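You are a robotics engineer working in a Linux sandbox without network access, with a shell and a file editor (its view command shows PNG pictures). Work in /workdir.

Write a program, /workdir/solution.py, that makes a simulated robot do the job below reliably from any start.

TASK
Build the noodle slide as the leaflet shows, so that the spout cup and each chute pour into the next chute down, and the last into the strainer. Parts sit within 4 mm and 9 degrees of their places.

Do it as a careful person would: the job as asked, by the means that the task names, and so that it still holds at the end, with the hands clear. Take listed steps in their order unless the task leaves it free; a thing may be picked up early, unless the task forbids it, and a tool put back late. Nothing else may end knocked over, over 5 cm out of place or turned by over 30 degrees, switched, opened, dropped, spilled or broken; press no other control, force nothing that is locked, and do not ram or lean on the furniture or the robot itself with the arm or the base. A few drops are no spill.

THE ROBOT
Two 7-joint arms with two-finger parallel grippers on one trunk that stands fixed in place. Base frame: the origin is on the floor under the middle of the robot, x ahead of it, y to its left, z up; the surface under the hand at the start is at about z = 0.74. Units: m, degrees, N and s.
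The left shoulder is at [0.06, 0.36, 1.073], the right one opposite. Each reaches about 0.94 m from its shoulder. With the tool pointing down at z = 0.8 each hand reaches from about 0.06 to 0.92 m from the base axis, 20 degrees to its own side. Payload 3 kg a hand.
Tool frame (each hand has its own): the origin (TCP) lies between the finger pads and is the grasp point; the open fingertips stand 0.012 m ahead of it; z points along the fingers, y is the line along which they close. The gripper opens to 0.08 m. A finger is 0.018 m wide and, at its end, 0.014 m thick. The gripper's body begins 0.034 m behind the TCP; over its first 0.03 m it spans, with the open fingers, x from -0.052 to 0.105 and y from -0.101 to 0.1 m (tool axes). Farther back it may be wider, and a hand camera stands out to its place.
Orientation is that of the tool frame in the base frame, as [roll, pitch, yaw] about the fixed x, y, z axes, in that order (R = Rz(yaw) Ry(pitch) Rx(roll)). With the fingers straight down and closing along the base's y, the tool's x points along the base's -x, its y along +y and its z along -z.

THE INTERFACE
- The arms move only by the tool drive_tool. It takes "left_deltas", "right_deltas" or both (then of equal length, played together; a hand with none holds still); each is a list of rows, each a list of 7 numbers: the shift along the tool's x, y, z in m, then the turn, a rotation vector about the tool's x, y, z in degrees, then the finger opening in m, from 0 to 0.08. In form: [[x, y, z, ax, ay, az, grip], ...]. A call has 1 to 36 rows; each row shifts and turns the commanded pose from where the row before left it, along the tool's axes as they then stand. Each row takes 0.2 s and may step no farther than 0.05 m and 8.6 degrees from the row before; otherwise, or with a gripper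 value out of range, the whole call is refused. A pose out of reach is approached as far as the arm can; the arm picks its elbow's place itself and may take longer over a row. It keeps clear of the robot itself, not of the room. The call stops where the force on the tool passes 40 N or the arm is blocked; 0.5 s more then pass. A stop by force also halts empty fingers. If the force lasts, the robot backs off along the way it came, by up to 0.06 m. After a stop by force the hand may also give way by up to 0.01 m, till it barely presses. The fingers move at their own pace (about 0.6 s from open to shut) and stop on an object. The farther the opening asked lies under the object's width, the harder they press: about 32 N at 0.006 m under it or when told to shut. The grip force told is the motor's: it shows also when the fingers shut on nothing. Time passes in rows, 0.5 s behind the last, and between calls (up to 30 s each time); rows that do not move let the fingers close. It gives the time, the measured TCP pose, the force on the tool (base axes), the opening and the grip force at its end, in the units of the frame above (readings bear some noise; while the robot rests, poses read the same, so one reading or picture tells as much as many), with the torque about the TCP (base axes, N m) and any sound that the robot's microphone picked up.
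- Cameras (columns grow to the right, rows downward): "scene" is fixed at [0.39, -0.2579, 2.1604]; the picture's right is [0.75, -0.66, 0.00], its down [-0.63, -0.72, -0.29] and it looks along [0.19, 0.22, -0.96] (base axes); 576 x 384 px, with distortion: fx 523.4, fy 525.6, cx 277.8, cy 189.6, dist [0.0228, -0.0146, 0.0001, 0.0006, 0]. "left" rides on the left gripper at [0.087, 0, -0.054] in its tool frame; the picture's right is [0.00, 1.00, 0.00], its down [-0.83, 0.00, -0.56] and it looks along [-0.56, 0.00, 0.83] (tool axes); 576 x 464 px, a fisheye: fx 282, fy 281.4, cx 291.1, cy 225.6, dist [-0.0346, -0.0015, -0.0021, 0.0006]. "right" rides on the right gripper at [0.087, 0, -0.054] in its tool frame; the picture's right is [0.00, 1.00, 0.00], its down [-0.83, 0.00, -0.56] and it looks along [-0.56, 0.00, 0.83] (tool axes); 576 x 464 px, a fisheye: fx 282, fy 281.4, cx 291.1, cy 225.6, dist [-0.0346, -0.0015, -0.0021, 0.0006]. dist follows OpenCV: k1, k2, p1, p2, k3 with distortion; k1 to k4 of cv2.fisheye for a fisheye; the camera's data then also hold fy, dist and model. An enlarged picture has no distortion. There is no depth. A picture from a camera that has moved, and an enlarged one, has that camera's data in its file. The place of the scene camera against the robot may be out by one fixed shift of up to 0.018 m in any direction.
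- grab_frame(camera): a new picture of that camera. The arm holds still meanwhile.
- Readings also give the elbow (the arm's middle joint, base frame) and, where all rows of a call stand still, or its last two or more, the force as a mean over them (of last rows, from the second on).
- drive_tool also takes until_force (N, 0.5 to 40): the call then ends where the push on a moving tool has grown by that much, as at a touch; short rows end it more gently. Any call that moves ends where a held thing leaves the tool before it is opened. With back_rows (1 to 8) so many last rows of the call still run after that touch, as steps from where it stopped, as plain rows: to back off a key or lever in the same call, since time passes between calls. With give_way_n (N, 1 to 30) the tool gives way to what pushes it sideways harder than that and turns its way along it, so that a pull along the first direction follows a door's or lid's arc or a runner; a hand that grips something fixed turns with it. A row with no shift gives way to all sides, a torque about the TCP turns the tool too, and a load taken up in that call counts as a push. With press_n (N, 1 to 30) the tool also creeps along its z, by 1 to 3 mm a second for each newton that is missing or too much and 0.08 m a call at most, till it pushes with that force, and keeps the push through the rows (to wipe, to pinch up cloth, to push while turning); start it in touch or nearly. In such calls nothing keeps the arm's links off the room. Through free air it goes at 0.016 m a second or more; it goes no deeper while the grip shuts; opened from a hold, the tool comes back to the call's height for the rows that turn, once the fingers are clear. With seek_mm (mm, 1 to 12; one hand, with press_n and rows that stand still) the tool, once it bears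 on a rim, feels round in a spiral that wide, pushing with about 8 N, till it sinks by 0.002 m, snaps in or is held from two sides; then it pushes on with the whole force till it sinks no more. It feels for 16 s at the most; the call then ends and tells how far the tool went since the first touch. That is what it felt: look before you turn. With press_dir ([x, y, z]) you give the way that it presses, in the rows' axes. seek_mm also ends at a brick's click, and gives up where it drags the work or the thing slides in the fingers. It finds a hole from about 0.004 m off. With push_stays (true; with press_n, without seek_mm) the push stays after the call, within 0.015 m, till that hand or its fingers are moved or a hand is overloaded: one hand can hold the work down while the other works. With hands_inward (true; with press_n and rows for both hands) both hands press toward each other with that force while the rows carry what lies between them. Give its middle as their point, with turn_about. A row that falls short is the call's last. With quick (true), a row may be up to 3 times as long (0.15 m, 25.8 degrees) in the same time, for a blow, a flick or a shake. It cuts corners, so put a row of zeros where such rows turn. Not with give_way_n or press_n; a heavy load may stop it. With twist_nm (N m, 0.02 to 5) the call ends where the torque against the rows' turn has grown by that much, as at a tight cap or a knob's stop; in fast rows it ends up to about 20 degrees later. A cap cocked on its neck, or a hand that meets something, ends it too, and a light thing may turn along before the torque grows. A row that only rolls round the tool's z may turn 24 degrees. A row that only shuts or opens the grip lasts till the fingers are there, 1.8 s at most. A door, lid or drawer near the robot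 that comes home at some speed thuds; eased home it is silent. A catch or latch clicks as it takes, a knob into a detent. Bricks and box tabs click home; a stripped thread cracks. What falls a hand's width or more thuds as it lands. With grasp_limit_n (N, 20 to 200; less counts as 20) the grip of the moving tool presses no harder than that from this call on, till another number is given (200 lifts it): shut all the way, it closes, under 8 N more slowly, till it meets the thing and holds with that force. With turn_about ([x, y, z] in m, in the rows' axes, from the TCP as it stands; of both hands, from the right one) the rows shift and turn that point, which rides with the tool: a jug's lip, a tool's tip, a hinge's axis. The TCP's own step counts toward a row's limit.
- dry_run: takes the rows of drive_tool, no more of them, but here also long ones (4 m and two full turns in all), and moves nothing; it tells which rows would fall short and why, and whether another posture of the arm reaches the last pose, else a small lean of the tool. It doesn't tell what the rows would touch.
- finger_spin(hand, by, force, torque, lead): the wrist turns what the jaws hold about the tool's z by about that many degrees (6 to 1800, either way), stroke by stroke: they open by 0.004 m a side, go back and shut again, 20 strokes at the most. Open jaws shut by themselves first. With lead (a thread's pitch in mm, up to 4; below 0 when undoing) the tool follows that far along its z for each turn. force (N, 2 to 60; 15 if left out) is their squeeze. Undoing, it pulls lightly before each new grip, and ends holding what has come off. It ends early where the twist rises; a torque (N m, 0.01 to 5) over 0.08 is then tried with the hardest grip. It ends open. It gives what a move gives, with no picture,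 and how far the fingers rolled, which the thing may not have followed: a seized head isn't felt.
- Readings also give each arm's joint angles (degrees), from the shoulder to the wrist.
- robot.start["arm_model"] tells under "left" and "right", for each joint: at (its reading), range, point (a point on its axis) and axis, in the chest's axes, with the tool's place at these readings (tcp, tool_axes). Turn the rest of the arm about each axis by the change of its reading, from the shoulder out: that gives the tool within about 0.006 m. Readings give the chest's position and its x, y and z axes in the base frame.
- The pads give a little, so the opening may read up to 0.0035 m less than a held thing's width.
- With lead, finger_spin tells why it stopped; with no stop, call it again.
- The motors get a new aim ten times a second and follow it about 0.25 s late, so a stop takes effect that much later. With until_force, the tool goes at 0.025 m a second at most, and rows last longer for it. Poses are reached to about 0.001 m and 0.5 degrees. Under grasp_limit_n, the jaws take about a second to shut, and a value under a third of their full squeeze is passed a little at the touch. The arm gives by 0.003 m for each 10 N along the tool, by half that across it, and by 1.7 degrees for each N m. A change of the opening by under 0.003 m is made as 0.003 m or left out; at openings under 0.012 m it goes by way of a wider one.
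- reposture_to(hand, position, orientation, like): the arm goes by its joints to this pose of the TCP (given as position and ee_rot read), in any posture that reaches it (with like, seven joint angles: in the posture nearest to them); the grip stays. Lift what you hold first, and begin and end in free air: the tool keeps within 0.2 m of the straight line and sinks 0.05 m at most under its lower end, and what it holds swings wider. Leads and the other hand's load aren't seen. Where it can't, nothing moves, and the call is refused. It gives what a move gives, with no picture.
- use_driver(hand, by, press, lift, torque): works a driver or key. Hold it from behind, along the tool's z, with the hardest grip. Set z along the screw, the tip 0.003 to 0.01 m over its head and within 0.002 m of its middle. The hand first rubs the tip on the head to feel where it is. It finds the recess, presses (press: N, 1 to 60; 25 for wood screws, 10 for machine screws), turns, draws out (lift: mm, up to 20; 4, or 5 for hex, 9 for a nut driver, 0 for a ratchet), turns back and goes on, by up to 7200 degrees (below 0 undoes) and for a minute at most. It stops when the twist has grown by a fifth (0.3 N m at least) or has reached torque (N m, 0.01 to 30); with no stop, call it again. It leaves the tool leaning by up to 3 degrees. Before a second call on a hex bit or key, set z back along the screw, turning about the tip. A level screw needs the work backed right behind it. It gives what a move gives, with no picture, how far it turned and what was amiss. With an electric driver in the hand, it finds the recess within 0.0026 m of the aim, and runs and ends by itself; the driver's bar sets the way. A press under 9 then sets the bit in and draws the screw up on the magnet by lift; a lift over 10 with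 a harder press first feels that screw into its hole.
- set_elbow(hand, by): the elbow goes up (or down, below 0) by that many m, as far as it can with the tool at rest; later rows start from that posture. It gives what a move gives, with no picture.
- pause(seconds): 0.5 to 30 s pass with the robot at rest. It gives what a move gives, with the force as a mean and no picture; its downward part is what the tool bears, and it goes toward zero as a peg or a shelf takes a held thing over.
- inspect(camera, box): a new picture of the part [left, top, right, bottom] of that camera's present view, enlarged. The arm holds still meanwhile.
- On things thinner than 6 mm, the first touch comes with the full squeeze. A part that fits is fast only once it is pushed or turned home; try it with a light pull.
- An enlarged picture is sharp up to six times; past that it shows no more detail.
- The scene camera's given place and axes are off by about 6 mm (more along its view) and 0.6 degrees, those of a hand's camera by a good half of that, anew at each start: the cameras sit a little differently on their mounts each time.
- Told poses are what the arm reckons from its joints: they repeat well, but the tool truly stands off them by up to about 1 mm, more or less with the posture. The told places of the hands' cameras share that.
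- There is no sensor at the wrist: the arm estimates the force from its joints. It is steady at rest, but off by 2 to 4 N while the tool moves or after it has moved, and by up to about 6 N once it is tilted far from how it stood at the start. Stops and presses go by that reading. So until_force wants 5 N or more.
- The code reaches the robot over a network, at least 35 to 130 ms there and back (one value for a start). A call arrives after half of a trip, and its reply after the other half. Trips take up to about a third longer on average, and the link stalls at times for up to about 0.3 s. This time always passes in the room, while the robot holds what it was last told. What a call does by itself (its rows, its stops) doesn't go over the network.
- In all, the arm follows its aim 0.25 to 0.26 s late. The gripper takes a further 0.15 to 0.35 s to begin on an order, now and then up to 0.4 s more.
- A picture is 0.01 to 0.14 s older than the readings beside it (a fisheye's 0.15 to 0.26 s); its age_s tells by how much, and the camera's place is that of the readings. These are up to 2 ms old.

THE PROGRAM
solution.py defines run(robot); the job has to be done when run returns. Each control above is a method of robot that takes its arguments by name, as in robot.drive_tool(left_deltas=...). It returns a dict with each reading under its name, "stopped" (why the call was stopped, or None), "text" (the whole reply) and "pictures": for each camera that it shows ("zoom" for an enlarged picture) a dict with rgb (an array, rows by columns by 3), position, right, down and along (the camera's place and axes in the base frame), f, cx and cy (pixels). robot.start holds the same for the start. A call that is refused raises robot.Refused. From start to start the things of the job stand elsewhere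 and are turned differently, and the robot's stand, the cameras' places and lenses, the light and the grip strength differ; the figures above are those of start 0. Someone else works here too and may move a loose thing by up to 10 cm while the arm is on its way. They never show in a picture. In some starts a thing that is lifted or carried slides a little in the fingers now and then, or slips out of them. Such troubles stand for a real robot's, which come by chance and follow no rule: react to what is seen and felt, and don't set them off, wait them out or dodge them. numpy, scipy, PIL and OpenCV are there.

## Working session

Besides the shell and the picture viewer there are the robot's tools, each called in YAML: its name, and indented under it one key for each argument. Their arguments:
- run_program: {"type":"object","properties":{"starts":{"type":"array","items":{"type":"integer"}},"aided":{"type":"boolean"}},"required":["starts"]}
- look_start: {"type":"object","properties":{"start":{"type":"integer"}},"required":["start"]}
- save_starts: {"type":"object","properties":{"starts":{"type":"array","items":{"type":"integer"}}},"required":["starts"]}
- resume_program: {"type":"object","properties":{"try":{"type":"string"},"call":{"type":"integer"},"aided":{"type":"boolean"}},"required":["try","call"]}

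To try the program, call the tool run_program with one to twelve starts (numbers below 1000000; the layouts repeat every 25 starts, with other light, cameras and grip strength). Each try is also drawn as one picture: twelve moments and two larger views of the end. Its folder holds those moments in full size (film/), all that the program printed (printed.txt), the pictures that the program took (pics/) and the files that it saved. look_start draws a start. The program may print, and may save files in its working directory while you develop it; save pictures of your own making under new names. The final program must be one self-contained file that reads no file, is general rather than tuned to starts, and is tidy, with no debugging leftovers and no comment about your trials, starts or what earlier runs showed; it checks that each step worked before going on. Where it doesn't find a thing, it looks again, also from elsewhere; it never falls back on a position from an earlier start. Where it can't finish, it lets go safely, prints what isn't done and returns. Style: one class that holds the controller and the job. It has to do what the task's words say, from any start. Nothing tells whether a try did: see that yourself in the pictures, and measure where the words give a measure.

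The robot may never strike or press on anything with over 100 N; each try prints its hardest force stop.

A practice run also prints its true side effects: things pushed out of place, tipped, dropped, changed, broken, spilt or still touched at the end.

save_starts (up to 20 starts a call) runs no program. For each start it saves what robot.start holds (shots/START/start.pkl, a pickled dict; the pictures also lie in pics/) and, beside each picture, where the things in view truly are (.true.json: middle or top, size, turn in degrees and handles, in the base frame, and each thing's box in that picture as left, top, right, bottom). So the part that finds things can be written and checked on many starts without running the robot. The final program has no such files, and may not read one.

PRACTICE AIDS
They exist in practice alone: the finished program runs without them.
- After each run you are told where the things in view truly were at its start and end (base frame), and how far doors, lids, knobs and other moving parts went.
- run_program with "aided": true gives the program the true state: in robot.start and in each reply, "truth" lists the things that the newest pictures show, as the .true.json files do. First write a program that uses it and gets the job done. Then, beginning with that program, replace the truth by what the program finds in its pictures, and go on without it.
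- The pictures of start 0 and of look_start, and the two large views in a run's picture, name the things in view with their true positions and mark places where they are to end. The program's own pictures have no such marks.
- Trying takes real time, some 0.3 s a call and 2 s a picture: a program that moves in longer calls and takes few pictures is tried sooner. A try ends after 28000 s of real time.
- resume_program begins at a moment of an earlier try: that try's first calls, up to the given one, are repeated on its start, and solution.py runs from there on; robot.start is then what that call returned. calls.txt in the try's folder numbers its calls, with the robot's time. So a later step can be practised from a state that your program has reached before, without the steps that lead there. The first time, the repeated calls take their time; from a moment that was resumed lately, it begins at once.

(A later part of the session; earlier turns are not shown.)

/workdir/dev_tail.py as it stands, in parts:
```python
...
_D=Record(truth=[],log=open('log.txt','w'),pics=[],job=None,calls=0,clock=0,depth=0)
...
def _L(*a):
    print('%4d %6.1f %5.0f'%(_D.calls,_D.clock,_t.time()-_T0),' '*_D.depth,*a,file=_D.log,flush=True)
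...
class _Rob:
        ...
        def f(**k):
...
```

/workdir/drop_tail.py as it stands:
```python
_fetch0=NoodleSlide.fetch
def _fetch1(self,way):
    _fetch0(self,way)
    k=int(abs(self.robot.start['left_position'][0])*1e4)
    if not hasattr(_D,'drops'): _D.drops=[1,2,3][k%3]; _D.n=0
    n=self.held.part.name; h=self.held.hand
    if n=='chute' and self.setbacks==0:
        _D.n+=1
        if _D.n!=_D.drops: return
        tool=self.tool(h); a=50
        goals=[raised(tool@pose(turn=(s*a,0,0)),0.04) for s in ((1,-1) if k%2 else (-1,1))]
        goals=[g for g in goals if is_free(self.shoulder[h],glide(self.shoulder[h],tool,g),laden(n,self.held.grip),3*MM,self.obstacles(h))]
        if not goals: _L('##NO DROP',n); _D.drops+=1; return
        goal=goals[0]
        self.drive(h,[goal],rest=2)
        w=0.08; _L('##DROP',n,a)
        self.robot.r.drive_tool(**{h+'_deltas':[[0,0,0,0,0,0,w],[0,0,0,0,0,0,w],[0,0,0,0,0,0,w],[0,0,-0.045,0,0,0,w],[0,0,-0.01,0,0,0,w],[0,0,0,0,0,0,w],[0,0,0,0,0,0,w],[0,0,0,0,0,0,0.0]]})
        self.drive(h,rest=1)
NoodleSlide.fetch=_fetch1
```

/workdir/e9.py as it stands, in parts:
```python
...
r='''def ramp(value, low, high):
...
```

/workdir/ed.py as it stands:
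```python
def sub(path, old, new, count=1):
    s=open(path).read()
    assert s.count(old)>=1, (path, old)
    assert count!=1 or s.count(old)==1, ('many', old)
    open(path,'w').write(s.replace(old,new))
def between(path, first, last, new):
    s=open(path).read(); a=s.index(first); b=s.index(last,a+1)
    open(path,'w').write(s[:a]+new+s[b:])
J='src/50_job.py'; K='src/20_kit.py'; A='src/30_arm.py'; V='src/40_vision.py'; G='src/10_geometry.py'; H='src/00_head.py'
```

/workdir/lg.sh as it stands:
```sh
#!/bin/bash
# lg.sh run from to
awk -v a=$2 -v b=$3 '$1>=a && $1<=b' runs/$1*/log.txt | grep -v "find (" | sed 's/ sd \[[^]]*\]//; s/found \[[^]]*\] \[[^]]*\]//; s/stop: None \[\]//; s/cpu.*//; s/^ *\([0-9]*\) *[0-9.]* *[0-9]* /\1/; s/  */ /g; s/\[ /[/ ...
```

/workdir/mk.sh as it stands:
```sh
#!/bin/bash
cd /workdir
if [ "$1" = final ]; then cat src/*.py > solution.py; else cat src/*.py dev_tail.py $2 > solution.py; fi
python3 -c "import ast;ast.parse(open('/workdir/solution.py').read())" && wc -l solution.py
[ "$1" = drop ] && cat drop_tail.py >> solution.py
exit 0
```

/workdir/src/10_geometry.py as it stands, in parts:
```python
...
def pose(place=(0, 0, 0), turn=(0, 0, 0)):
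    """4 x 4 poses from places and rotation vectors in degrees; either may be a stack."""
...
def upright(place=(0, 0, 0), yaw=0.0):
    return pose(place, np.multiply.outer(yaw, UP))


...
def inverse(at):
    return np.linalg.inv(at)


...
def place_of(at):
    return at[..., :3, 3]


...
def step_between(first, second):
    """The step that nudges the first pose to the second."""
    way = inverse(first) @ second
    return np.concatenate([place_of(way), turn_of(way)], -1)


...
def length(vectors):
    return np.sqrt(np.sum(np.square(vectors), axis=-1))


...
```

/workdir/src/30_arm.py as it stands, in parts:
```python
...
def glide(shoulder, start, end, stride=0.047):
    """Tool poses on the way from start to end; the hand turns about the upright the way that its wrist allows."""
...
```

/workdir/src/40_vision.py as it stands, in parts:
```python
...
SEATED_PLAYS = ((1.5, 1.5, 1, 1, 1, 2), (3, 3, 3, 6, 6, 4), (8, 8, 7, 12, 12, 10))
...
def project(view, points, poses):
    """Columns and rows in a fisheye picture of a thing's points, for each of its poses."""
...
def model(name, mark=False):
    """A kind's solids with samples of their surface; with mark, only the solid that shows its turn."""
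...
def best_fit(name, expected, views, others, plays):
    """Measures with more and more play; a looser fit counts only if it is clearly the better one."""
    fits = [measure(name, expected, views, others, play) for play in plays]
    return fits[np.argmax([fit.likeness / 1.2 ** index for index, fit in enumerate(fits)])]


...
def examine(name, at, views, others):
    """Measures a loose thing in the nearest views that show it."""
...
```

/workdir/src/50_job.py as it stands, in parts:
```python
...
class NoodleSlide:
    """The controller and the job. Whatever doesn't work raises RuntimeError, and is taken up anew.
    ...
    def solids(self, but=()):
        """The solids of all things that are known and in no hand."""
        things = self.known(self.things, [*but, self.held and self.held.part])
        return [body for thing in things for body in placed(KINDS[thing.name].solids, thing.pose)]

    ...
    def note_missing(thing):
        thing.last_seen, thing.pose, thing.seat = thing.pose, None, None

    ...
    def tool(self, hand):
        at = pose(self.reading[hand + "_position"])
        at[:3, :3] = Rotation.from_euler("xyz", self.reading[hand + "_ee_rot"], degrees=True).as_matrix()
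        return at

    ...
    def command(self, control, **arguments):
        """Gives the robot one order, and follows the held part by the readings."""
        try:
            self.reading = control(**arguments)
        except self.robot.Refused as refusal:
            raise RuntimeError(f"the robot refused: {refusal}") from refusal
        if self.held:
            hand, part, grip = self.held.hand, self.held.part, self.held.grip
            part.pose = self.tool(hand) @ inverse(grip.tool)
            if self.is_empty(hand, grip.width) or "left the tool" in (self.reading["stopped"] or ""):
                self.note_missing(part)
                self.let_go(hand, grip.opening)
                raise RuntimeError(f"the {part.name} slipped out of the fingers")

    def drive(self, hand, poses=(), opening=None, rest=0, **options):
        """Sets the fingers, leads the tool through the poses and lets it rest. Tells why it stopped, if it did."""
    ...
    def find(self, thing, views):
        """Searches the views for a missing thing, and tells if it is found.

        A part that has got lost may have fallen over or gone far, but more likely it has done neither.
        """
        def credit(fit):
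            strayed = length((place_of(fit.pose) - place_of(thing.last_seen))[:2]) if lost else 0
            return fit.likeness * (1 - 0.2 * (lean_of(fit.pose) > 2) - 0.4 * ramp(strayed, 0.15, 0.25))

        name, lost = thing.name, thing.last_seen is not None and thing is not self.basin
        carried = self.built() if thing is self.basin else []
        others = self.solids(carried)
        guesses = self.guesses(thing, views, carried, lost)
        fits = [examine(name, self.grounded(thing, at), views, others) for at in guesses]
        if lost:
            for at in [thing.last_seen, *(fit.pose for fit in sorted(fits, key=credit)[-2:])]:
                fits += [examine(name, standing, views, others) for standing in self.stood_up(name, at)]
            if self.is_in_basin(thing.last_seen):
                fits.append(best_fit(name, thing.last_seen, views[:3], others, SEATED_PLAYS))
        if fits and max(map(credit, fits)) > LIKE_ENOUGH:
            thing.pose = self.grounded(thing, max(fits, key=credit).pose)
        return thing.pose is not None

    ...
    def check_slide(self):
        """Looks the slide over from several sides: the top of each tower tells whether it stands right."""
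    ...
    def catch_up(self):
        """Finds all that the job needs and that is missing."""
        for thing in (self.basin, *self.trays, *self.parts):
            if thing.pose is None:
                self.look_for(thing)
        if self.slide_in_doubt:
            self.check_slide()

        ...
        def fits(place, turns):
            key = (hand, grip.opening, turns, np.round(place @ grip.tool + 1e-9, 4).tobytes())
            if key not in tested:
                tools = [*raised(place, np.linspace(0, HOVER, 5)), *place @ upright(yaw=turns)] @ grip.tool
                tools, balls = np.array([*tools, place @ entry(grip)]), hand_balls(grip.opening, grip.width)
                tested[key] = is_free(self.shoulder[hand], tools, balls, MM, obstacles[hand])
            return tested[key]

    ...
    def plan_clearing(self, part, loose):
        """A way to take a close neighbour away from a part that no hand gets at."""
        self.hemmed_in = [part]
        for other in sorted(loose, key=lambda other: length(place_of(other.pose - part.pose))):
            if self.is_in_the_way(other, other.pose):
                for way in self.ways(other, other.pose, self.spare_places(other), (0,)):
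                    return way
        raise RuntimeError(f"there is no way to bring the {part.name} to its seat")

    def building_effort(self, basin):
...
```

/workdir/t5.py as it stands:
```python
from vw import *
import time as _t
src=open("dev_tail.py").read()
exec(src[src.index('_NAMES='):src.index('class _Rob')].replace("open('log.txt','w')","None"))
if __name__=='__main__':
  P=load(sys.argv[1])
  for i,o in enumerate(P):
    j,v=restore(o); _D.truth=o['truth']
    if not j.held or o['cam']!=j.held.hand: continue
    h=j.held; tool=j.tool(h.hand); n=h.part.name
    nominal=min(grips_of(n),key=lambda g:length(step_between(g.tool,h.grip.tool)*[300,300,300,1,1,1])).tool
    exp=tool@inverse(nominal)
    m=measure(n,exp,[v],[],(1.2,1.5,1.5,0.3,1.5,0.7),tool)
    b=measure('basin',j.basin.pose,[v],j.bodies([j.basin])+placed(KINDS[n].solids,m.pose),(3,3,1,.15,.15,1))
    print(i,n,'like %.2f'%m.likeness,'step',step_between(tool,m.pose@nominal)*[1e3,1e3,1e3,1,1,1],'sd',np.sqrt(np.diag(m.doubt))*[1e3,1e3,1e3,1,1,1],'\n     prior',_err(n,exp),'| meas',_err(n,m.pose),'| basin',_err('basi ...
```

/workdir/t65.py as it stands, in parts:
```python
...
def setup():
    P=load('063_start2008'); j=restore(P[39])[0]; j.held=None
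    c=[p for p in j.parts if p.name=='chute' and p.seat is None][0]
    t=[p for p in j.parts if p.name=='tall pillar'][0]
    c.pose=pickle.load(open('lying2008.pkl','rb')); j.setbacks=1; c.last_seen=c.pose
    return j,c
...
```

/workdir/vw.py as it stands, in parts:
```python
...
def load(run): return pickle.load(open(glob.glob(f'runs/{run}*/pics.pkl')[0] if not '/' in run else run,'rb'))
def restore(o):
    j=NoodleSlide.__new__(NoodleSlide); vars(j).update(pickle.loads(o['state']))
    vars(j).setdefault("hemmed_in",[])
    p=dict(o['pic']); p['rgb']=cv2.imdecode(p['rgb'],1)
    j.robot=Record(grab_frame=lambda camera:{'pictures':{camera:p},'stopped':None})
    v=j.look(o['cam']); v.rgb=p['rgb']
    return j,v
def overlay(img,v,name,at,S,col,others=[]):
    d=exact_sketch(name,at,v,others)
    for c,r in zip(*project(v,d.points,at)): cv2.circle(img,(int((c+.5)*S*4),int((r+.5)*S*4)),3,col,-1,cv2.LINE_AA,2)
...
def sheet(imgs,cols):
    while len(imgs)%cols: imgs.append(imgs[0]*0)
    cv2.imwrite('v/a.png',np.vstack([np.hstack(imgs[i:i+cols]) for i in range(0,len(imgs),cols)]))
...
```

resume_program:
  try: "062_start2008"
  call: 165
  aided: true

```text
start 2008: the program ran to its end; ended at 543 s after 87 calls; force stops 0; side effects: none; picture: runs/064_start2008/film.png
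truly, at the start (base frame, m): noodle basin middle [0.772, -0.026, 0.756], turned -83.0 degrees; shortest pillar middle [0.747, 0.42, 0.769], turned -5.0 degrees; short pillar middle [0.691, 0.425, 0.793], turned -5.0 degrees; tall pillar middle [0.635, 0.429, 0.818], turned -5.0 degrees; tallest pillar middle [0.579, 0.434, 0.836], turned -5.0 degrees; bamboo chute middle [0.643, 0.207, 0.77], turned -5.0 degrees; bamboo chute middle [0.649, 0.283, 0.77], turned -5.0 degrees; bamboo chute middle [0.656, 0.358, 0.77], turned -5.0 degrees; spout cup middle [0.874, -0.342, 0.771], turned -130.0 degrees; spout cup lid middle [0.681, -0.391, 0.756], turned -34.0 degrees; water pump middle [0.768, -0.358, 0.771], turned -120.0 degrees; noodle strainer middle [0.737, -0.268, 0.764], turned -162.0 degrees; relish dish middle [0.593, -0.271, 0.757], turned -180.0 degrees; relish dish middle [0.599, -0.381, 0.757], turned 5.0 degrees; cream tray middle [0.653, 0.312, 0.747], turned -5.0 degrees; blue tray middle [0.693, -0.316, 0.747], turned -90.0 degrees
truly, at the end (base frame, m): noodle basin middle [0.639, -0.026, 0.756], turned -83.0 degrees; shortest pillar middle [0.569, -0.074, 0.777], turned -83.0 degrees; short pillar middle [0.658, -0.115, 0.801], turned -174.0 degrees; tall pillar middle [0.705, -0.023, 0.826], turned -84.0 degrees; tallest pillar middle [0.691, 0.086, 0.844], turned 7.0 degrees; bamboo chute middle [0.706, -0.022, 0.911], turned -83.0 degrees; bamboo chute middle [0.57, -0.075, 0.813], turned 97.0 degrees; bamboo chute middle [0.66, -0.115, 0.862], turned -173.0 degrees; spout cup middle [0.693, 0.073, 0.953], turned -83.0 degrees; spout cup lid middle [0.691, 0.086, 0.989], turned 67.0 degrees; water pump middle [0.63, 0.083, 0.779], turned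 -173.0 degrees; noodle strainer middle [0.568, 0.024, 0.766], turned 131.0 degrees; relish dish middle [0.646, 0.013, 0.777], turned 138.0 degrees; relish dish middle [0.638, -0.052, 0.777], turned 1.0 degrees; blue tray middle [0.693, -0.316, 0.747], turned -90.0 degrees; cream tray middle [0.653, 0.312, 0.747], turned -5.0 degrees
Trouble: the left hand didn't get its grip on the chute.
True
VERDICT ok
```

```bash
cd /workdir; ./lg.sh 064 0 60 200 | grep -v "exam\|fit[0-9]" | head -70; grep END runs/064_start2008/log.txt | cut -c18-
```

```text
2 PIC 0 left
4 PIC 1 left
4 look_for chute 
4 plan chute left final=False effort 17.0 tilt 8 open 21/3 along -73 
7 PIC 2 left
8 drive left 5 {'uf': 7} [596.2 185.1 790.7] F [1.7 -1.9 2.5] w 0.0211 N 0.0 
10 fetch RAISES ("the left hand didn't get its grip on the chute")
13 PIC 3 left
15 PIC 4 left
15 look_for chute 
15 plan chute right final=False effort 16.4 tilt 17 open 21/3 along -73 
18 PIC 5 right
19 drive right 5 {'uf': 7} [466.8 123.4 752.6] F [-1.7 -0.5 0.6] w 0.0209 N 0.0 
21 fetch w 2.4 err [0.4 -0.4 46.7] yaw 0.1 lean 65.1/64 
21 plan chute right final=False effort 11.9 tilt 17 open 21/3 along -73 
24 PIC 6 right
24 check_held err [0. -0.3 1.2] yaw -0.1 lean 1.4/1 
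26 drive right 1 {'uf': 6} [828.6 -208.7 795.3] F [-0.1 -0.2 1.2] w 0.0024 N 41.1 stop: force [] 
26 lower twist 0 gap -1.0 err [-0.6 0.2 0.5] yaw -0.3 lean 0.1/1 
27 deliver ==== open 4 
29 PIC 7 right
31 PIC 8 right
31 look_for chute 
31 plan chute right final=True effort 0.1 tilt 0 open 64/46 along 0 
33 PIC 9 right
34 drive right 5 {'uf': 7} [788. -270.4 786.4] F [-1.7 -0.6 0.5] w 0.0642 N 0.2 
36 fetch w 44.7 err [0.8 -0. 0.5] yaw -0.7 lean 0.1/0 
36 plan chute right final=True effort 1.7 tilt 0 open 64/46 along 0 
38 PIC 10 right
38 check_held err [0.3 -0.5 0.1] yaw 0.4 lean 0.3/0 
40 drive right 1 {'uf': 6} [706.3 -23.8 927.5] F [-0.8 0.1 0.4] w 0.0447 N 40.4 stop: force [] 
40 lower twist 0 gap 0.1 err [-0.6 -0.5 0.] yaw -0.2 lean 0.0/0 
42 PIC 11 right
42 deliver ==== open 3 
42 plan tallest pillar left final=True effort 0.0 tilt 0 open 30/12 along 0 
45 PIC 12 left
46 drive left 5 {'uf': 7} [724.7 398.5 928.3] F [-0.3 0. 3.1] w 0.03 N 0.1 
48 fetch w 11.1 err [-0.2 0.1 0.] yaw -0.8 lean 0.2/0 
48 plan tallest pillar left final=True effort 0.0 tilt -0 open 30/12 along -0 
49 !!SLID tallest pillar [0.2 -0.7 4.5] tilt 0 z 0.799
50 PIC 13 left
50 check_held err [0.4 -0.1 3.7] yaw -0.5 lean 0.3/0 
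52 drive left 1 {'uf': 6} [692. 84.9 940.] F [0.1 -0.2 1.5] w 0.011 N 40.9 stop: force [] 
53 drive left 4 {'press_n': 9} [692. 85. 939.9] F [-0.7 -0.6 8.2] w 0.011 N 41.2 
53 lower twist 0 gap 3.5 err [-0.6 -0.2 0.2] yaw -0.1 lean 0.0/0 
55 PIC 14 left
55 deliver ==== open 2 
55 plan spout cup right final=True effort 0.6 tilt 20 open 72/54 along 0 
58 PIC 15 right
59 drive right 5 {'uf': 7} [881.7 -333. 797.9] F [-1.2 -1.1 1.] w 0.0717 N 0.0 
  END pump [ 0.5 -0.8  0. ] yaw 0.0 tilt 0
  END strainer [-0.3  0.2  0. ] yaw 0 tilt 0
  END dish [-0.2 -0.2  0. ] yaw 0 tilt 0
  END dish [-0.1  0.3  0. ] yaw 0 tilt 0
  END shortest pillar [-0.2 -1.1  0. ] yaw 0.0 tilt 0
  END chute [ 0.6 -0.8  0. ] yaw 0.0 tilt 0
  END short pillar [ 0.1 -0.8  0. ] yaw -1.0 tilt 0
  END chute [ 0.7 -0.9  0. ] yaw 0.0 tilt 0
  END tall pillar [-0.1 -0.2  0. ] yaw -1.0 tilt 0
  END chute [ 1.1 -0.6  0. ] yaw 0.0 tilt 0
  END tallest pillar [-0.6 -0.3  0. ] yaw 0.0 tilt 0
  END spout cup [-0.1 -0.6  0. ] yaw 0.0 tilt 0
  END lid [-0.6 -0.3 -0.2] yaw 0 tilt 0
```

View /workdir/runs/064_start2008/film.png

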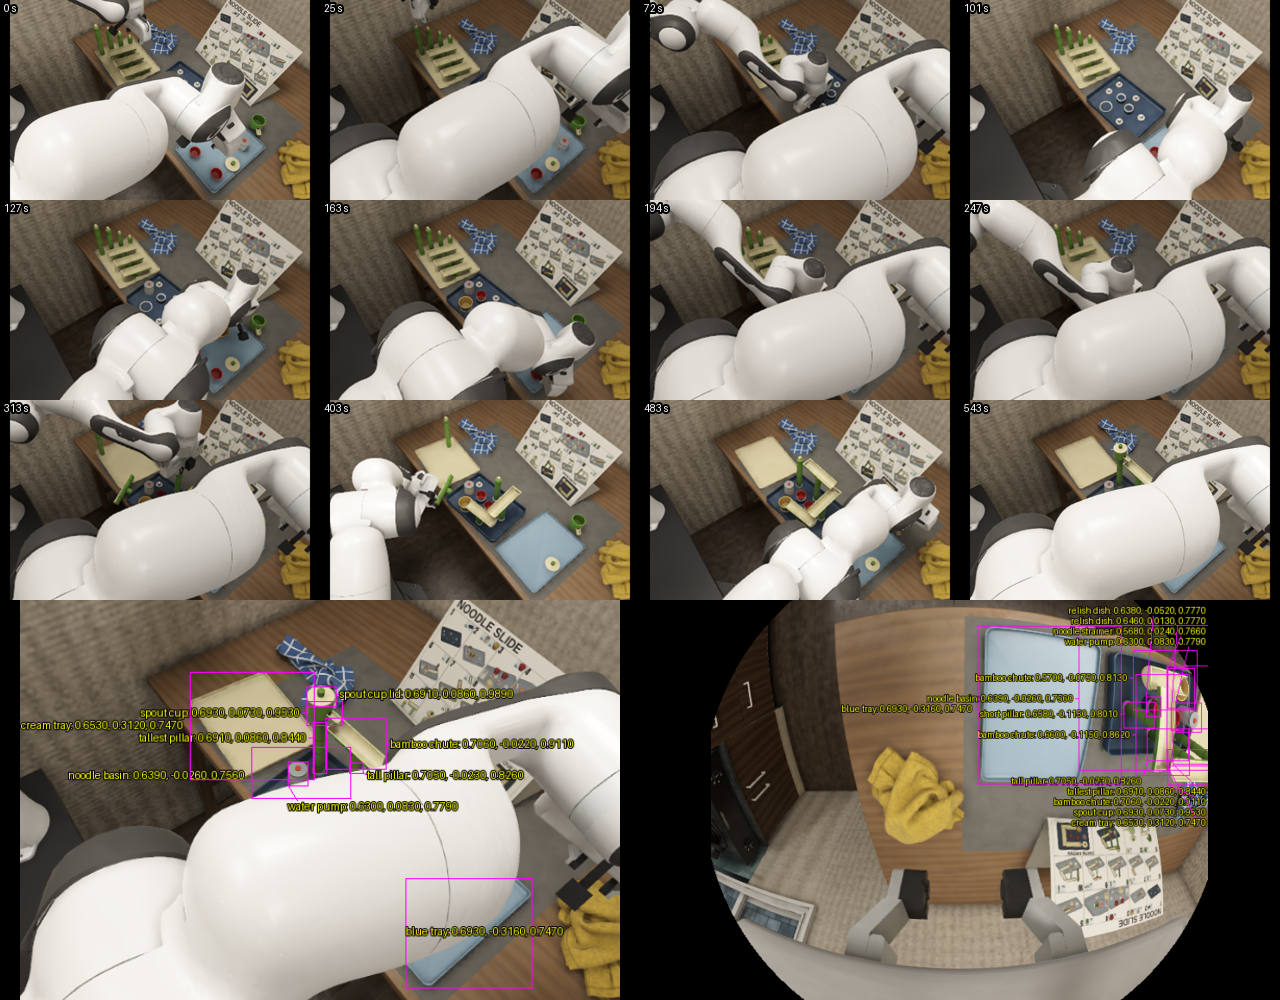

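```bash
cd /workdir; cat > t68.py <<'E'
from t5 import *
P=load('064_start2008')
true=pickle.load(open('lying2008.pkl','rb'))
j,v0=restore(P[0]); j,v1=restore(P[1]); views=[v0,v1]
c=[p for p in j.parts if p.pose is None][0]
others=j.solids()
m=examine('chute',true,views,others); print('true',m.likeness,m.in_edges)
j.find(c,views); print(c.pose); f=examine('chute',c.pose,views,others); print('found',f.likeness,f.in_edges)
ax=pose((0,0,0.043),(0,8,0)); flip=ax@upright(yaw=180)@inverse(ax)
g=examine('chute',c.pose@flip,views,others); print('flipped',g.likeness,g.in_edges,step_between(true,g.pose)*[1e3,1e3,1e3,1,1,1])
g=examine('chute',c.pose@upright(yaw=180),views,others); print('flipped plain',g.likeness,g.in_edges,step_between(true,g.pose)*[1e3,1e3,1e3,1,1,1])
g=examine('chute',true@flip,views,others); print('true flipped',g.likeness,g.in_edges)
imgs=[]
for v in views:
    img=cv2.resize(v.rgb[...,::-1].copy(),None,fx=3,fy=3,interpolation=cv2.INTER_CUBIC); overlay(img,v,'chute',c.pose,3,(255,0,255)); 
    x,y=[int(a[0]*3) for a in project(v,model('chute').middle[None],true)]
    imgs.append(cv2.getRectSubPix(img,(600,600),(x,y)))
sheet(imgs,2)
E
python3 t68.py
```

```text
true 0.599067339660359 0.6755706023416561
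[[-0.93  0.   -0.36  0.55]
 [-0.3  -0.55  0.78  0.12]
 [-0.2   0.84  0.51  0.75]
 [ 0.    0.    0.    1.  ]]
found 0.572398635680084 0.6500792964244521
flipped 0.6107286728999626 0.6730469519228064 [ 1.83  0.36  0.27  2.96 -0.15 -0.28]
flipped plain 0.5994273043851369 0.6751849663825358 [ 1.54  0.4   0.31  3.01 -0.14 -0.3 ]
true flipped 0.563318109576409 0.6503770739064856
```

View /workdir/v/a.png

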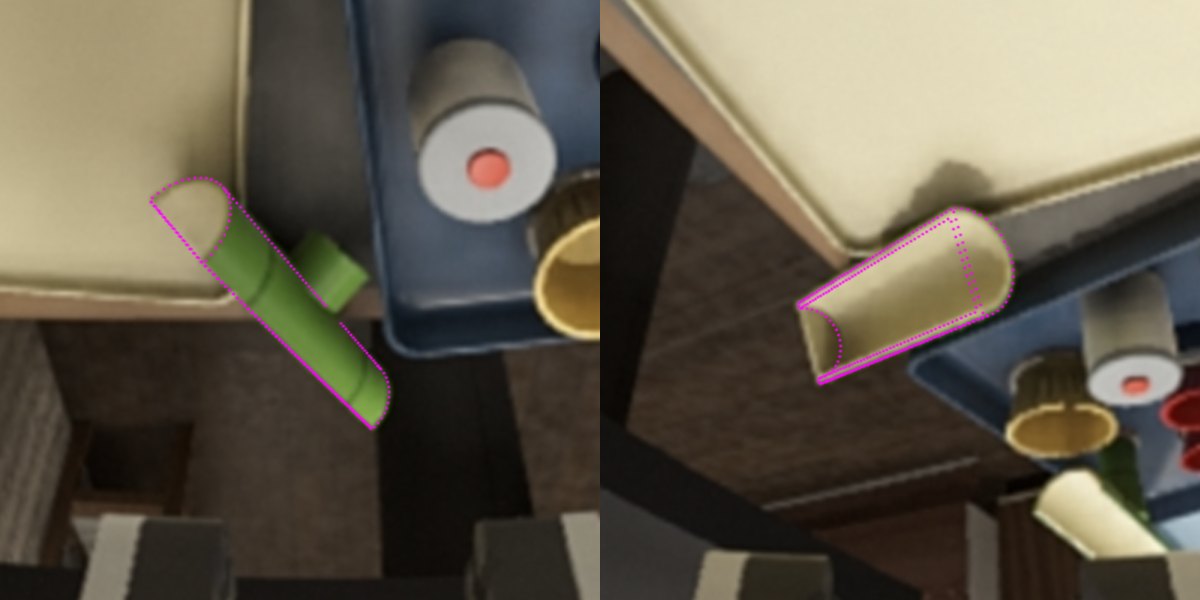

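```bash
cd /workdir; python3 - <<'E'
from ed import *
sub(J,'''                fits.append(best_fit(name, thing.last_seen, views[:3], others, SEATED_PLAYS))
''','''                fits.append(best_fit(name, thing.last_seen, views[:3], others, SEATED_PLAYS))
            fits.append(examine(name, max(fits, key=credit).pose @ upright(yaw=180), views, others))
''')
sub(J,'''        A part that has got lost may have fallen over or gone far, but more likely it has done neither.
''','''        A part that has got lost may have fallen over or gone far, but more likely it has done neither. Its two ends
        may look much alike.
''')
sub(J,'''        """A way to take a close neighbour away from a part that no hand gets at."""
''','''        """A way to take a close neighbour away from a part that no hand gets at; else the part is looked at afresh."""
''')
sub(J,'''        raise RuntimeError(f"there is no way to bring the {part.name} to its seat")
''','''        self.note_missing(part)
        raise RuntimeError(f"there is no way to bring the {part.name} to its seat")
''')
E
python3 t68.py | head -6
cat > drop2_tail.py <<'E'

class _Done(Exception): pass
_carry0=NoodleSlide.carry
def _carry1(self,way):
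    if not hasattr(_D,'rng'):
        _D.rng=np.random.default_rng(int(abs(self.robot.start['left_position'][0])*1e4+abs(self.robot.start['right_position'][1])*1e5)); _D.n=0; _D.drops=int(_D.rng.integers(1,4)); _D.dropped=None
    n=self.held.part.name; h=self.held.hand
    if n=='chute' and self.setbacks==0 and _D.dropped is None:
        _D.n+=1
        if _D.n>=_D.drops:
            track=[self.tool(h)]
            for c in way.corners: track+=list(glide(self.shoulder[h],track[-1],c))
            track=np.array(track); gone=np.r_[0,np.cumsum(length(np.diff(place_of(track)[:,:2],axis=0)))]
            k=int(min(np.searchsorted(gone,_D.rng.uniform(0.15,0.8)*gone[-1]),len(track)-2))
            rows=[list(s)+[0.0] for s in step_between(track[:k],track[1:k+1])]
            w=self.held.grip.width+0.012
            nxt=step_between(track[k],track[k]@pose(*np.split(step_between(track[k],track[k+1])/4,2)))
            rows+=[list(nxt)+[w]]*4+[[0]*6+[w]]*2+[[0]*6+[0.0]]*3
            _D.dropped=self.held.part; _L('##DROP',n,_D.n,place_of(track[k]))
            for f in range(0,len(rows),36): self.robot.r.drive_tool(**{h+'_deltas':np.array(rows[f:f+36]).tolist()})
            self.drive(h,rest=4)
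    return _carry0(self,way)
NoodleSlide.carry=_carry1
_deliver0=NoodleSlide.deliver
def _deliver1(self,seat):
    _deliver0(self,seat)
    if getattr(_D,'dropped',None) is not None and _D.dropped.seat is not None:
        self.catch_up(); self.check_slide(); raise _Done('recovered')
NoodleSlide.deliver=_deliver1
E
./mk.sh dev drop2_tail.py
```

```text
true 0.599067339660359 0.6755706023416561
[[ 0.8  -0.03 -0.6   0.56]
 [ 0.5   0.58  0.64  0.13]
 [ 0.33 -0.81  0.48  0.75]
 [ 0.    0.    0.    1.  ]]
found 0.5951918271486559 0.6730863363996962
1938 solution.py
```

run_program:
  starts: [500,503,506,509,512,516,519,522]
  aided: true

```text
start 500: the program ran to its end; ended at 390 s after 181 calls; force stops 0; side effects: none; picture: runs/065_start500/film.png
truly, at the start (base frame, m): noodle basin middle [0.765, 0.031, 0.756], turned -92.0 degrees; shortest pillar middle [0.724, 0.475, 0.769], turned 2.0 degrees; short pillar middle [0.668, 0.473, 0.793], turned 2.0 degrees; tall pillar middle [0.612, 0.47, 0.818], turned 2.0 degrees; tallest pillar middle [0.556, 0.468, 0.836], turned 2.0 degrees; bamboo chute middle [0.648, 0.251, 0.77], turned 2.0 degrees; bamboo chute middle [0.644, 0.327, 0.77], turned 2.0 degrees; bamboo chute middle [0.641, 0.403, 0.77], turned 2.0 degrees; spout cup middle [0.802, -0.202, 0.775], turned -128.0 degrees; spout cup lid middle [0.684, -0.308, 0.756], turned 176.0 degrees; water pump middle [0.804, -0.319, 0.771], turned 115.0 degrees; noodle strainer middle [0.69, -0.225, 0.764], turned 180.0 degrees; relish dish middle [0.568, -0.222, 0.757], turned 70.0 degrees; relish dish middle [0.577, -0.347, 0.757], turned 42.0 degrees; blue tray middle [0.695, -0.27, 0.747], turned -90.0 degrees; cream tray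 middle [0.645, 0.357, 0.747], turned 2.0 degrees
truly, at the end (base frame, m): noodle basin middle [0.624, 0.01, 0.756], turned -92.0 degrees; shortest pillar middle [0.548, -0.026, 0.777], turned -91.0 degrees; short pillar middle [0.63, -0.08, 0.801], turned -92.0 degrees; tall pillar middle [0.612, 0.47, 0.818], turned 2.0 degrees; tallest pillar middle [0.556, 0.468, 0.836], turned 2.0 degrees; bamboo chute middle [0.548, -0.028, 0.813], turned 89.0 degrees; bamboo chute middle [0.631, -0.08, 0.862], turned 178.0 degrees; bamboo chute middle [0.641, 0.403, 0.77], turned 2.0 degrees; spout cup middle [0.802, -0.202, 0.775], turned -128.0 degrees; spout cup lid middle [0.684, -0.308, 0.756], turned 176.0 degrees; water pump middle [0.631, 0.12, 0.78], turned 86.0 degrees; noodle strainer middle [0.562, 0.07, 0.766], turned -172.0 degrees; relish dish middle [0.638, 0.048, 0.777], turned 65.0 degrees; relish dish middle [0.619, -0.017, 0.777], turned -5.0 degrees; blue tray middle [0.695, -0.27, 0.747], turned -90.0 degrees; cream tray middle [0.645, 0.357, 0.747], turned 2.0 degrees
Trouble: the grip has to be planned anew.
Trouble: the chute slipped out of the fingers.
CRASH _Done('recovered')
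VERDICT ['tall pillar 474mm 4/0', 'chute 113mm -90/0', 'tallest pillar 381mm 4/0']

start 503: the program ran to its end; ended at 440 s after 191 calls; force stops 0; side effects: none; picture: runs/065_start503/film.png
truly, at the start (base frame, m): noodle basin middle [0.827, -0.001, 0.756], turned -10.0 degrees; shortest pillar middle [0.789, 0.465, 0.769], turned 0.0 degrees; short pillar middle [0.733, 0.465, 0.793], turned 0.0 degrees; tall pillar middle [0.677, 0.465, 0.818], turned 0.0 degrees; tallest pillar middle [0.621, 0.465, 0.836], turned 0.0 degrees; bamboo chute middle [0.703, 0.244, 0.77], turned 0.0 degrees; bamboo chute middle [0.703, 0.32, 0.77], turned 0.0 degrees; bamboo chute middle [0.703, 0.396, 0.77], turned 0.0 degrees; spout cup middle [0.853, -0.244, 0.775], turned 54.0 degrees; spout cup lid middle [0.736, -0.323, 0.756], turned 177.0 degrees; water pump middle [0.811, -0.351, 0.771], turned 150.0 degrees; noodle strainer middle [0.745, -0.246, 0.764], turned 79.0 degrees; relish dish middle [0.654, -0.237, 0.757], turned 122.0 degrees; relish dish middle [0.655, -0.313, 0.757], turned 107.0 degrees; cream tray middle [0.705, 0.35, 0.747], turned 0.0 degrees; blue tray middle [0.744, -0.268, 0.747], turned -93.0 degrees
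truly, at the end (base frame, m): noodle basin middle [0.736, 0.049, 0.756], turned 22.0 degrees; shortest pillar middle [0.8, -0.007, 0.777], turned -158.0 degrees; short pillar middle [0.817, 0.089, 0.801], turned -158.0 degrees; tall pillar middle [0.677, 0.465, 0.818], turned 0.0 degrees; tallest pillar middle [0.621, 0.465, 0.836], turned 0.0 degrees; bamboo chute middle [0.801, -0.007, 0.813], turned -159.0 degrees; bamboo chute middle [0.817, 0.091, 0.862], turned -68.0 degrees; bamboo chute middle [0.703, 0.396, 0.77], turned 0.0 degrees; spout cup middle [0.853, -0.244, 0.775], turned 54.0 degrees; spout cup lid middle [0.736, -0.323, 0.756], turned 177.0 degrees; water pump middle [0.633, 0.012, 0.78], turned 108.0 degrees; noodle strainer middle [0.707, -0.031, 0.766], turned 95.0 degrees; relish dish middle [0.697, 0.045, 0.777], turned 132.0 degrees; relish dish middle [0.762, 0.054, 0.777], turned -106.0 degrees; cream tray middle [0.705, 0.35, 0.747], turned 0.0 degrees; blue tray middle [0.744, -0.268, 0.747], turned -93.0 degrees
Trouble: the chute isn't where it was.
Trouble: the chute slipped out of the fingers.
CRASH _Done('recovered')
VERDICT ['tall pillar 355mm -22/0', 'chute 115mm -90/0', 'tallest pillar 394mm -22/0']

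start 506: the program ran to its end; ended at 364 s after 148 calls; force stops 0; side effects: none; picture: runs/065_start506/film.png
truly, at the start (base frame, m): noodle basin middle [0.791, -0.022, 0.756], turned -167.0 degrees; shortest pillar middle [0.793, 0.407, 0.769], turned 0.0 degrees; short pillar middle [0.737, 0.407, 0.793], turned 0.0 degrees; tall pillar middle [0.681, 0.407, 0.818], turned 0.0 degrees; tallest pillar middle [0.625, 0.407, 0.836], turned 0.0 degrees; bamboo chute middle [0.708, 0.186, 0.77], turned 0.0 degrees; bamboo chute middle [0.707, 0.262, 0.77], turned 0.0 degrees; bamboo chute middle [0.707, 0.338, 0.77], turned 0.0 degrees; spout cup middle [0.934, -0.348, 0.771], turned 84.0 degrees; spout cup lid middle [0.73, -0.44, 0.756], turned -179.0 degrees; water pump middle [0.939, -0.443, 0.768], turned 55.0 degrees; noodle strainer middle [0.762, -0.36, 0.764], turned -98.0 degrees; relish dish middle [0.646, -0.307, 0.757], turned 10.0 degrees; relish dish middle [0.607, -0.447, 0.757], turned -59.0 degrees; cream tray middle [0.709, 0.292, 0.747], turned 0.0 degrees; tea towel middle [0.946, 0.333, 0.757], its own corners [[0.984, 0.461, 0.741], [0.956, 0.367, 0.741], [0.836, 0.24, 0.741], [1.049, 0.277, 0.741]], 30% lying open
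truly, at the end (base frame, m): noodle basin middle [0.623, -0.067, 0.755], turned 90.0 degrees; shortest pillar middle [0.698, -0.03, 0.777], turned 180.0 degrees; short pillar middle [0.737, 0.407, 0.793], turned 0.0 degrees; tall pillar middle [0.681, 0.407, 0.818], turned 0.0 degrees; tallest pillar middle [0.625, 0.407, 0.836], turned 0.0 degrees; bamboo chute middle [0.698, -0.028, 0.813], turned -90.0 degrees; bamboo chute middle [0.707, 0.262, 0.77], turned 0.0 degrees; bamboo chute middle [0.707, 0.338, 0.77], turned 0.0 degrees; spout cup middle [0.934, -0.348, 0.771], turned 84.0 degrees; spout cup lid middle [0.73, -0.44, 0.756], turned -179.0 degrees; water pump middle [0.618, -0.177, 0.778], turned -90.0 degrees; noodle strainer middle [0.687, -0.126, 0.766], turned 93.0 degrees; relish dish middle [0.611, -0.105, 0.776], turned 139.0 degrees; relish dish middle [0.627, -0.041, 0.776], turned 23.0 degrees; blue tray middle [0.734, -0.385, 0.747], turned -89.0 degrees; cream tray middle [0.709, 0.292, 0.747], turned 0.0 degrees
Trouble: the basin didn't slide along.
Trouble: the chute slipped out of the fingers.
CRASH _Done('recovered')
VERDICT ['shortest pillar 3mm 0/1', 'chute 3mm 0/1', 'short pillar 403mm 0/0']

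start 509: the program ran to its end; ended at 410 s after 184 calls; force stops 0; side effects: none; picture: runs/065_start509/film.png
truly, at the start (base frame, m): noodle basin middle [0.749, 0.015, 0.756], turned -91.0 degrees; shortest pillar middle [0.739, 0.465, 0.769], turned 0.0 degrees; short pillar middle [0.683, 0.465, 0.793], turned 0.0 degrees; tall pillar middle [0.627, 0.465, 0.818], turned 0.0 degrees; tallest pillar middle [0.571, 0.465, 0.836], turned 0.0 degrees; bamboo chute middle [0.628, 0.248, 0.77], turned -1.0 degrees; bamboo chute middle [0.653, 0.32, 0.77], turned 0.0 degrees; bamboo chute middle [0.653, 0.396, 0.77], turned 0.0 degrees; spout cup middle [0.898, -0.274, 0.771], turned -55.0 degrees; spout cup lid middle [0.724, -0.311, 0.756], turned -96.0 degrees; water pump middle [0.885, -0.358, 0.768], turned -91.0 degrees; noodle strainer middle [0.757, -0.222, 0.764], turned 27.0 degrees; relish dish middle [0.577, -0.199, 0.757], turned 131.0 degrees; relish dish middle [0.586, -0.347, 0.757], turned 81.0 degrees; blue tray middle [0.695, -0.27, 0.747], turned -90.0 degrees
truly, at the end (base frame, m): noodle basin middle [0.636, 0.014, 0.756], turned -91.0 degrees; shortest pillar middle [0.56, -0.022, 0.777], turned -91.0 degrees; short pillar middle [0.643, -0.076, 0.801], turned -91.0 degrees; tall pillar middle [0.627, 0.465, 0.818], turned 0.0 degrees; tallest pillar middle [0.571, 0.465, 0.836], turned 0.0 degrees; bamboo chute middle [0.56, -0.024, 0.813], turned 89.0 degrees; bamboo chute middle [0.644, -0.075, 0.862], turned 179.0 degrees; bamboo chute middle [0.653, 0.396, 0.77], turned 0.0 degrees; spout cup middle [0.898, -0.274, 0.771], turned -55.0 degrees; spout cup lid middle [0.724, -0.311, 0.756], turned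 -96.0 degrees; water pump middle [0.642, 0.124, 0.78], turned -2.0 degrees; noodle strainer middle [0.573, 0.073, 0.766], turned 114.0 degrees; relish dish middle [0.649, 0.051, 0.777], turned 131.0 degrees; relish dish middle [0.631, -0.012, 0.777], turned 75.0 degrees; cream tray middle [0.655, 0.35, 0.747], turned 0.0 degrees; blue tray middle [0.695, -0.27, 0.747], turned -90.0 degrees
Trouble: the chute slipped out of the fingers.
Trouble: there is no way to bring the chute to its seat.
CRASH _Done('recovered')
VERDICT ['tall pillar 463mm 1/0', 'chute 113mm -90/0', 'tallest pillar 372mm 1/0']

start 512: the program ran to its end; ended at 413 s after 202 calls; force stops 0; side effects: none; picture: runs/065_start512/film.png
truly, at the start (base frame, m): noodle basin middle [0.752, 0.082, 0.756], turned -94.0 degrees; shortest pillar middle [0.728, 0.536, 0.769], turned 3.0 degrees; short pillar middle [0.672, 0.533, 0.793], turned 3.0 degrees; tall pillar middle [0.616, 0.53, 0.818], turned 3.0 degrees; tallest pillar middle [0.56, 0.526, 0.836], turned 3.0 degrees; bamboo chute middle [0.655, 0.311, 0.77], turned 3.0 degrees; bamboo chute middle [0.651, 0.387, 0.77], turned 3.0 degrees; bamboo chute middle [0.646, 0.462, 0.77], turned 3.0 degrees; spout cup middle [0.804, -0.179, 0.775], turned 58.0 degrees; spout cup lid middle [0.699, -0.293, 0.756], turned -176.0 degrees; water pump middle [0.796, -0.275, 0.771], turned 85.0 degrees; noodle strainer middle [0.675, -0.16, 0.764], turned -12.0 degrees; relish dish middle [0.597, -0.2, 0.757], turned -176.0 degrees; relish dish middle [0.602, -0.311, 0.757], turned -139.0 degrees; blue tray middle [0.7, -0.238, 0.747], turned -86.0 degrees; cream tray middle [0.651, 0.417, 0.747], turned 3.0 degrees
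truly, at the end (base frame, m): noodle basin middle [0.635, 0.042, 0.756], turned -94.0 degrees; shortest pillar middle [0.558, 0.009, 0.777], turned -94.0 degrees; short pillar middle [0.637, -0.048, 0.801], turned -94.0 degrees; tall pillar middle [0.701, 0.033, 0.826], turned -94.0 degrees; tallest pillar middle [0.56, 0.526, 0.836], turned 3.0 degrees; bamboo chute middle [0.559, 0.008, 0.813], turned 86.0 degrees; bamboo chute middle [0.639, -0.048, 0.862], turned 176.0 degrees; bamboo chute middle [0.701, 0.034, 0.911], turned -94.0 degrees; spout cup middle [0.804, -0.179, 0.775], turned 58.0 degrees; spout cup lid middle [0.699, -0.293, 0.756], turned -176.0 degrees; water pump middle [0.647, 0.152, 0.78], turned 84.0 degrees; noodle strainer middle [0.576, 0.104, 0.766], turned -108.0 degrees; relish dish middle [0.65, 0.08, 0.777], turned 79.0 degrees; relish dish middle [0.63, 0.017, 0.777], turned -126.0 degrees; blue tray middle [0.7, -0.238, 0.747], turned -86.0 degrees; cream tray middle [0.651, 0.417, 0.747], turned 3.0 degrees
Trouble: the chute slipped out of the fingers.
Trouble: the grip has to be planned anew.
CRASH _Done('recovered')
VERDICT ['tallest pillar 411mm 7/0', 'spout cup 387mm 152/0', 'lid 494mm 0/0']

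start 516: the program ran to its end; ended at 407 s after 206 calls; force stops 0; side effects: none; picture: runs/065_start516/film.png
truly, at the start (base frame, m): noodle basin middle [0.757, 0.0, 0.756], turned -84.0 degrees; shortest pillar middle [0.726, 0.454, 0.769], turned 1.0 degrees; short pillar middle [0.67, 0.452, 0.793], turned 1.0 degrees; tall pillar middle [0.614, 0.451, 0.818], turned 1.0 degrees; tallest pillar middle [0.558, 0.449, 0.836], turned 1.0 degrees; bamboo chute middle [0.646, 0.231, 0.77], turned 1.0 degrees; bamboo chute middle [0.644, 0.307, 0.77], turned 1.0 degrees; bamboo chute middle [0.642, 0.383, 0.77], turned 1.0 degrees; spout cup middle [0.869, -0.271, 0.771], turned -55.0 degrees; spout cup lid middle [0.585, -0.399, 0.756], turned 97.0 degrees; water pump middle [0.769, -0.38, 0.771], turned 114.0 degrees; noodle strainer middle [0.701, -0.243, 0.764], turned 59.0 degrees; relish dish middle [0.607, -0.243, 0.757], turned 20.0 degrees; relish dish middle [0.575, -0.311, 0.757], turned -93.0 degrees; blue tray middle [0.695, -0.32, 0.747], turned -90.0 degrees; cream tray middle [0.644, 0.337, 0.747], turned 1.0 degrees
truly, at the end (base frame, m): noodle basin middle [0.636, 0.001, 0.756], turned -84.0 degrees; shortest pillar middle [0.565, -0.045, 0.777], turned -84.0 degrees; short pillar middle [0.653, -0.088, 0.801], turned -174.0 degrees; tall pillar middle [0.702, 0.002, 0.826], turned -84.0 degrees; tallest pillar middle [0.557, 0.45, 0.836], turned 2.0 degrees; bamboo chute middle [0.565, -0.047, 0.813], turned 96.0 degrees; bamboo chute middle [0.655, -0.089, 0.862], turned -174.0 degrees; bamboo chute middle [0.701, 0.003, 0.911], turned -84.0 degrees; spout cup middle [0.869, -0.271, 0.771], turned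 -55.0 degrees; spout cup lid middle [0.585, -0.399, 0.756], turned 97.0 degrees; water pump middle [0.628, 0.111, 0.78], turned 96.0 degrees; noodle strainer middle [0.566, 0.052, 0.766], turned 62.0 degrees; relish dish middle [0.643, 0.04, 0.777], turned -58.0 degrees; relish dish middle [0.634, -0.025, 0.777], turned -140.0 degrees; cream tray middle [0.645, 0.337, 0.747], turned 2.0 degrees; noodle slide leaflet middle [1.063, 0.006, 0.873], turned -85.0 degrees
Trouble: the grip has to be planned anew.
Trouble: the chute slipped out of the fingers.
CRASH _Done('recovered')
VERDICT ['tallest pillar 363mm -4/0', 'spout cup 449mm 29/0', 'lid 572mm 0/0']

start 519: the program ran to its end; ended at 491 s after 220 calls; force stops 0; side effects: none; picture: runs/065_start519/film.png
truly, at the start (base frame, m): noodle basin middle [0.759, -0.057, 0.756], turned 172.0 degrees; shortest pillar middle [0.722, 0.415, 0.769], turned 0.0 degrees; short pillar middle [0.666, 0.415, 0.793], turned 0.0 degrees; tall pillar middle [0.61, 0.415, 0.818], turned 0.0 degrees; tallest pillar middle [0.554, 0.415, 0.836], turned 0.0 degrees; bamboo chute middle [0.637, 0.194, 0.77], turned 0.0 degrees; bamboo chute middle [0.637, 0.27, 0.77], turned 0.0 degrees; bamboo chute middle [0.671, 0.338, 0.77], turned -178.0 degrees; spout cup middle [0.805, -0.31, 0.775], turned 105.0 degrees; spout cup lid middle [0.73, -0.409, 0.756], turned -92.0 degrees; water pump middle [0.818, -0.403, 0.771], turned 61.0 degrees; noodle strainer middle [0.708, -0.308, 0.764], turned 77.0 degrees; relish dish middle [0.623, -0.29, 0.757], turned -71.0 degrees; relish dish middle [0.653, -0.394, 0.757], turned 113.0 degrees; blue tray middle [0.695, -0.331, 0.747], turned -91.0 degrees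; cream tray middle [0.638, 0.3, 0.747], turned 0.0 degrees
truly, at the end (base frame, m): noodle basin middle [0.669, -0.038, 0.756], turned 172.0 degrees; shortest pillar middle [0.643, 0.042, 0.777], turned -98.0 degrees; short pillar middle [0.579, -0.032, 0.801], turned -99.0 degrees; tall pillar middle [0.654, -0.102, 0.826], turned -98.0 degrees; tallest pillar middle [0.554, 0.415, 0.836], turned 0.0 degrees; bamboo chute middle [0.642, 0.042, 0.813], turned -8.0 degrees; bamboo chute middle [0.579, -0.033, 0.862], turned 80.0 degrees; bamboo chute middle [0.656, -0.102, 0.911], turned 172.0 degrees; spout cup middle [0.788, -0.336, 0.775], turned 106.0 degrees; spout cup lid middle [0.73, -0.409, 0.756], turned -92.0 degrees; water pump middle [0.777, -0.058, 0.78], turned 171.0 degrees; noodle strainer middle [0.736, 0.018, 0.766], turned -29.0 degrees; relish dish middle [0.705, -0.055, 0.777], turned -162.0 degrees; relish dish middle [0.644, -0.03, 0.777], turned 94.0 degrees; cream tray middle [0.638, 0.3, 0.747], turned 0.0 degrees; blue tray middle [0.695, -0.331, 0.747], turned -91.0 degrees
Trouble: the tall pillar slipped out of the fingers.
Trouble: the chute slipped out of the fingers.
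Trouble: the chute isn't where it was.
CRASH _Done('recovered')
VERDICT ['tallest pillar 573mm 8/0', 'spout cup 293mm -66/0', 'lid 375mm 0/0']

start 522: the program ran to its end; ended at 1065 s after 300 calls; force stops 0; side effects: slide chute0 on the floor; picture: runs/065_start522/film.png
truly, at the start (base frame, m): noodle basin middle [0.756, -0.119, 0.756], turned -91.0 degrees; shortest pillar middle [0.732, 0.322, 0.769], turned 1.0 degrees; short pillar middle [0.676, 0.321, 0.793], turned 1.0 degrees; tall pillar middle [0.62, 0.319, 0.818], turned 1.0 degrees; tallest pillar middle [0.564, 0.318, 0.836], turned 1.0 degrees; bamboo chute middle [0.652, 0.099, 0.77], turned 1.0 degrees; bamboo chute middle [0.65, 0.175, 0.77], turned 1.0 degrees; bamboo chute middle [0.67, 0.24, 0.77], turned -179.0 degrees; spout cup middle [0.817, -0.349, 0.775], turned -41.0 degrees; spout cup lid middle [0.697, -0.443, 0.756], turned -93.0 degrees; water pump middle [0.819, -0.453, 0.771], turned 19.0 degrees; noodle strainer middle [0.71, -0.372, 0.764], turned 176.0 degrees; relish dish middle [0.619, -0.32, 0.757], turned 121.0 degrees; relish dish middle [0.582, -0.486, 0.757], turned -76.0 degrees; cream tray middle [0.651, 0.205, 0.747], turned 1.0 degrees; tea towel middle [0.896, 0.283, 0.757], its own corners [[0.934, 0.411, 0.741], [0.906, 0.317, 0.741], [0.786, 0.19, 0.741], [0.999, 0.227, 0.741]], 30% lying open
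truly, at the end (base frame, m): noodle basin middle [0.633, -0.119, 0.756], turned -91.0 degrees; short pillar middle [0.64, -0.209, 0.802], turned 178.0 degrees; tall pillar middle [0.62, 0.319, 0.818], turned 1.0 degrees; tallest pillar middle [0.62, -0.358, 0.836], turned -125.0 degrees; bamboo chute middle [0.65, 0.175, 0.77], turned 1.0 degrees; bamboo chute middle [0.558, -0.157, 0.813], turned 89.0 degrees; spout cup middle [0.817, -0.349, 0.775], turned -41.0 degrees; spout cup lid middle [0.697, -0.443, 0.756], turned -93.0 degrees; water pump middle [0.639, -0.009, 0.78], turned -1.0 degrees; noodle strainer middle [0.57, -0.059, 0.766], turned -17.0 degrees; relish dish middle [0.645, -0.081, 0.777], turned 112.0 degrees; relish dish middle [0.629, -0.145, 0.777], turned -68.0 degrees; blue tray middle [0.711, -0.417, 0.747], turned -94.0 degrees; yellow t-shirt middle [0.885, -0.658, 0.772], its own corners (two of the hem, then the upper outer ends) [[0.879, -0.579, 0.741], [0.888, -0.652, 0.741], [0.786, -0.707, 0.741], [0.961, -0.604, 0.741]], the middle of its top edge [0.861, -0.742, 0.745], 20% lying open; cream tray middle [0.651, 0.205, 0.747], turned 1.0 degrees; tea towel middle [0.896, 0.283, 0.757], its own corners [[0.934, 0.411, 0.741], [0.906, 0.317, 0.741], [0.786, 0.19, 0.741], [0.999, 0.227, 0.741]], 30% lying open
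Trouble: the chute slipped out of the fingers.
Trouble: there is no way to bring the chute to its seat.
Not done: chute, tall pillar, chute, tallest pillar, spout cup, lid
VERDICT ['chute 109mm -90/0', 'tall pillar 451mm 2/0', 'chute 174mm -180/0']
```

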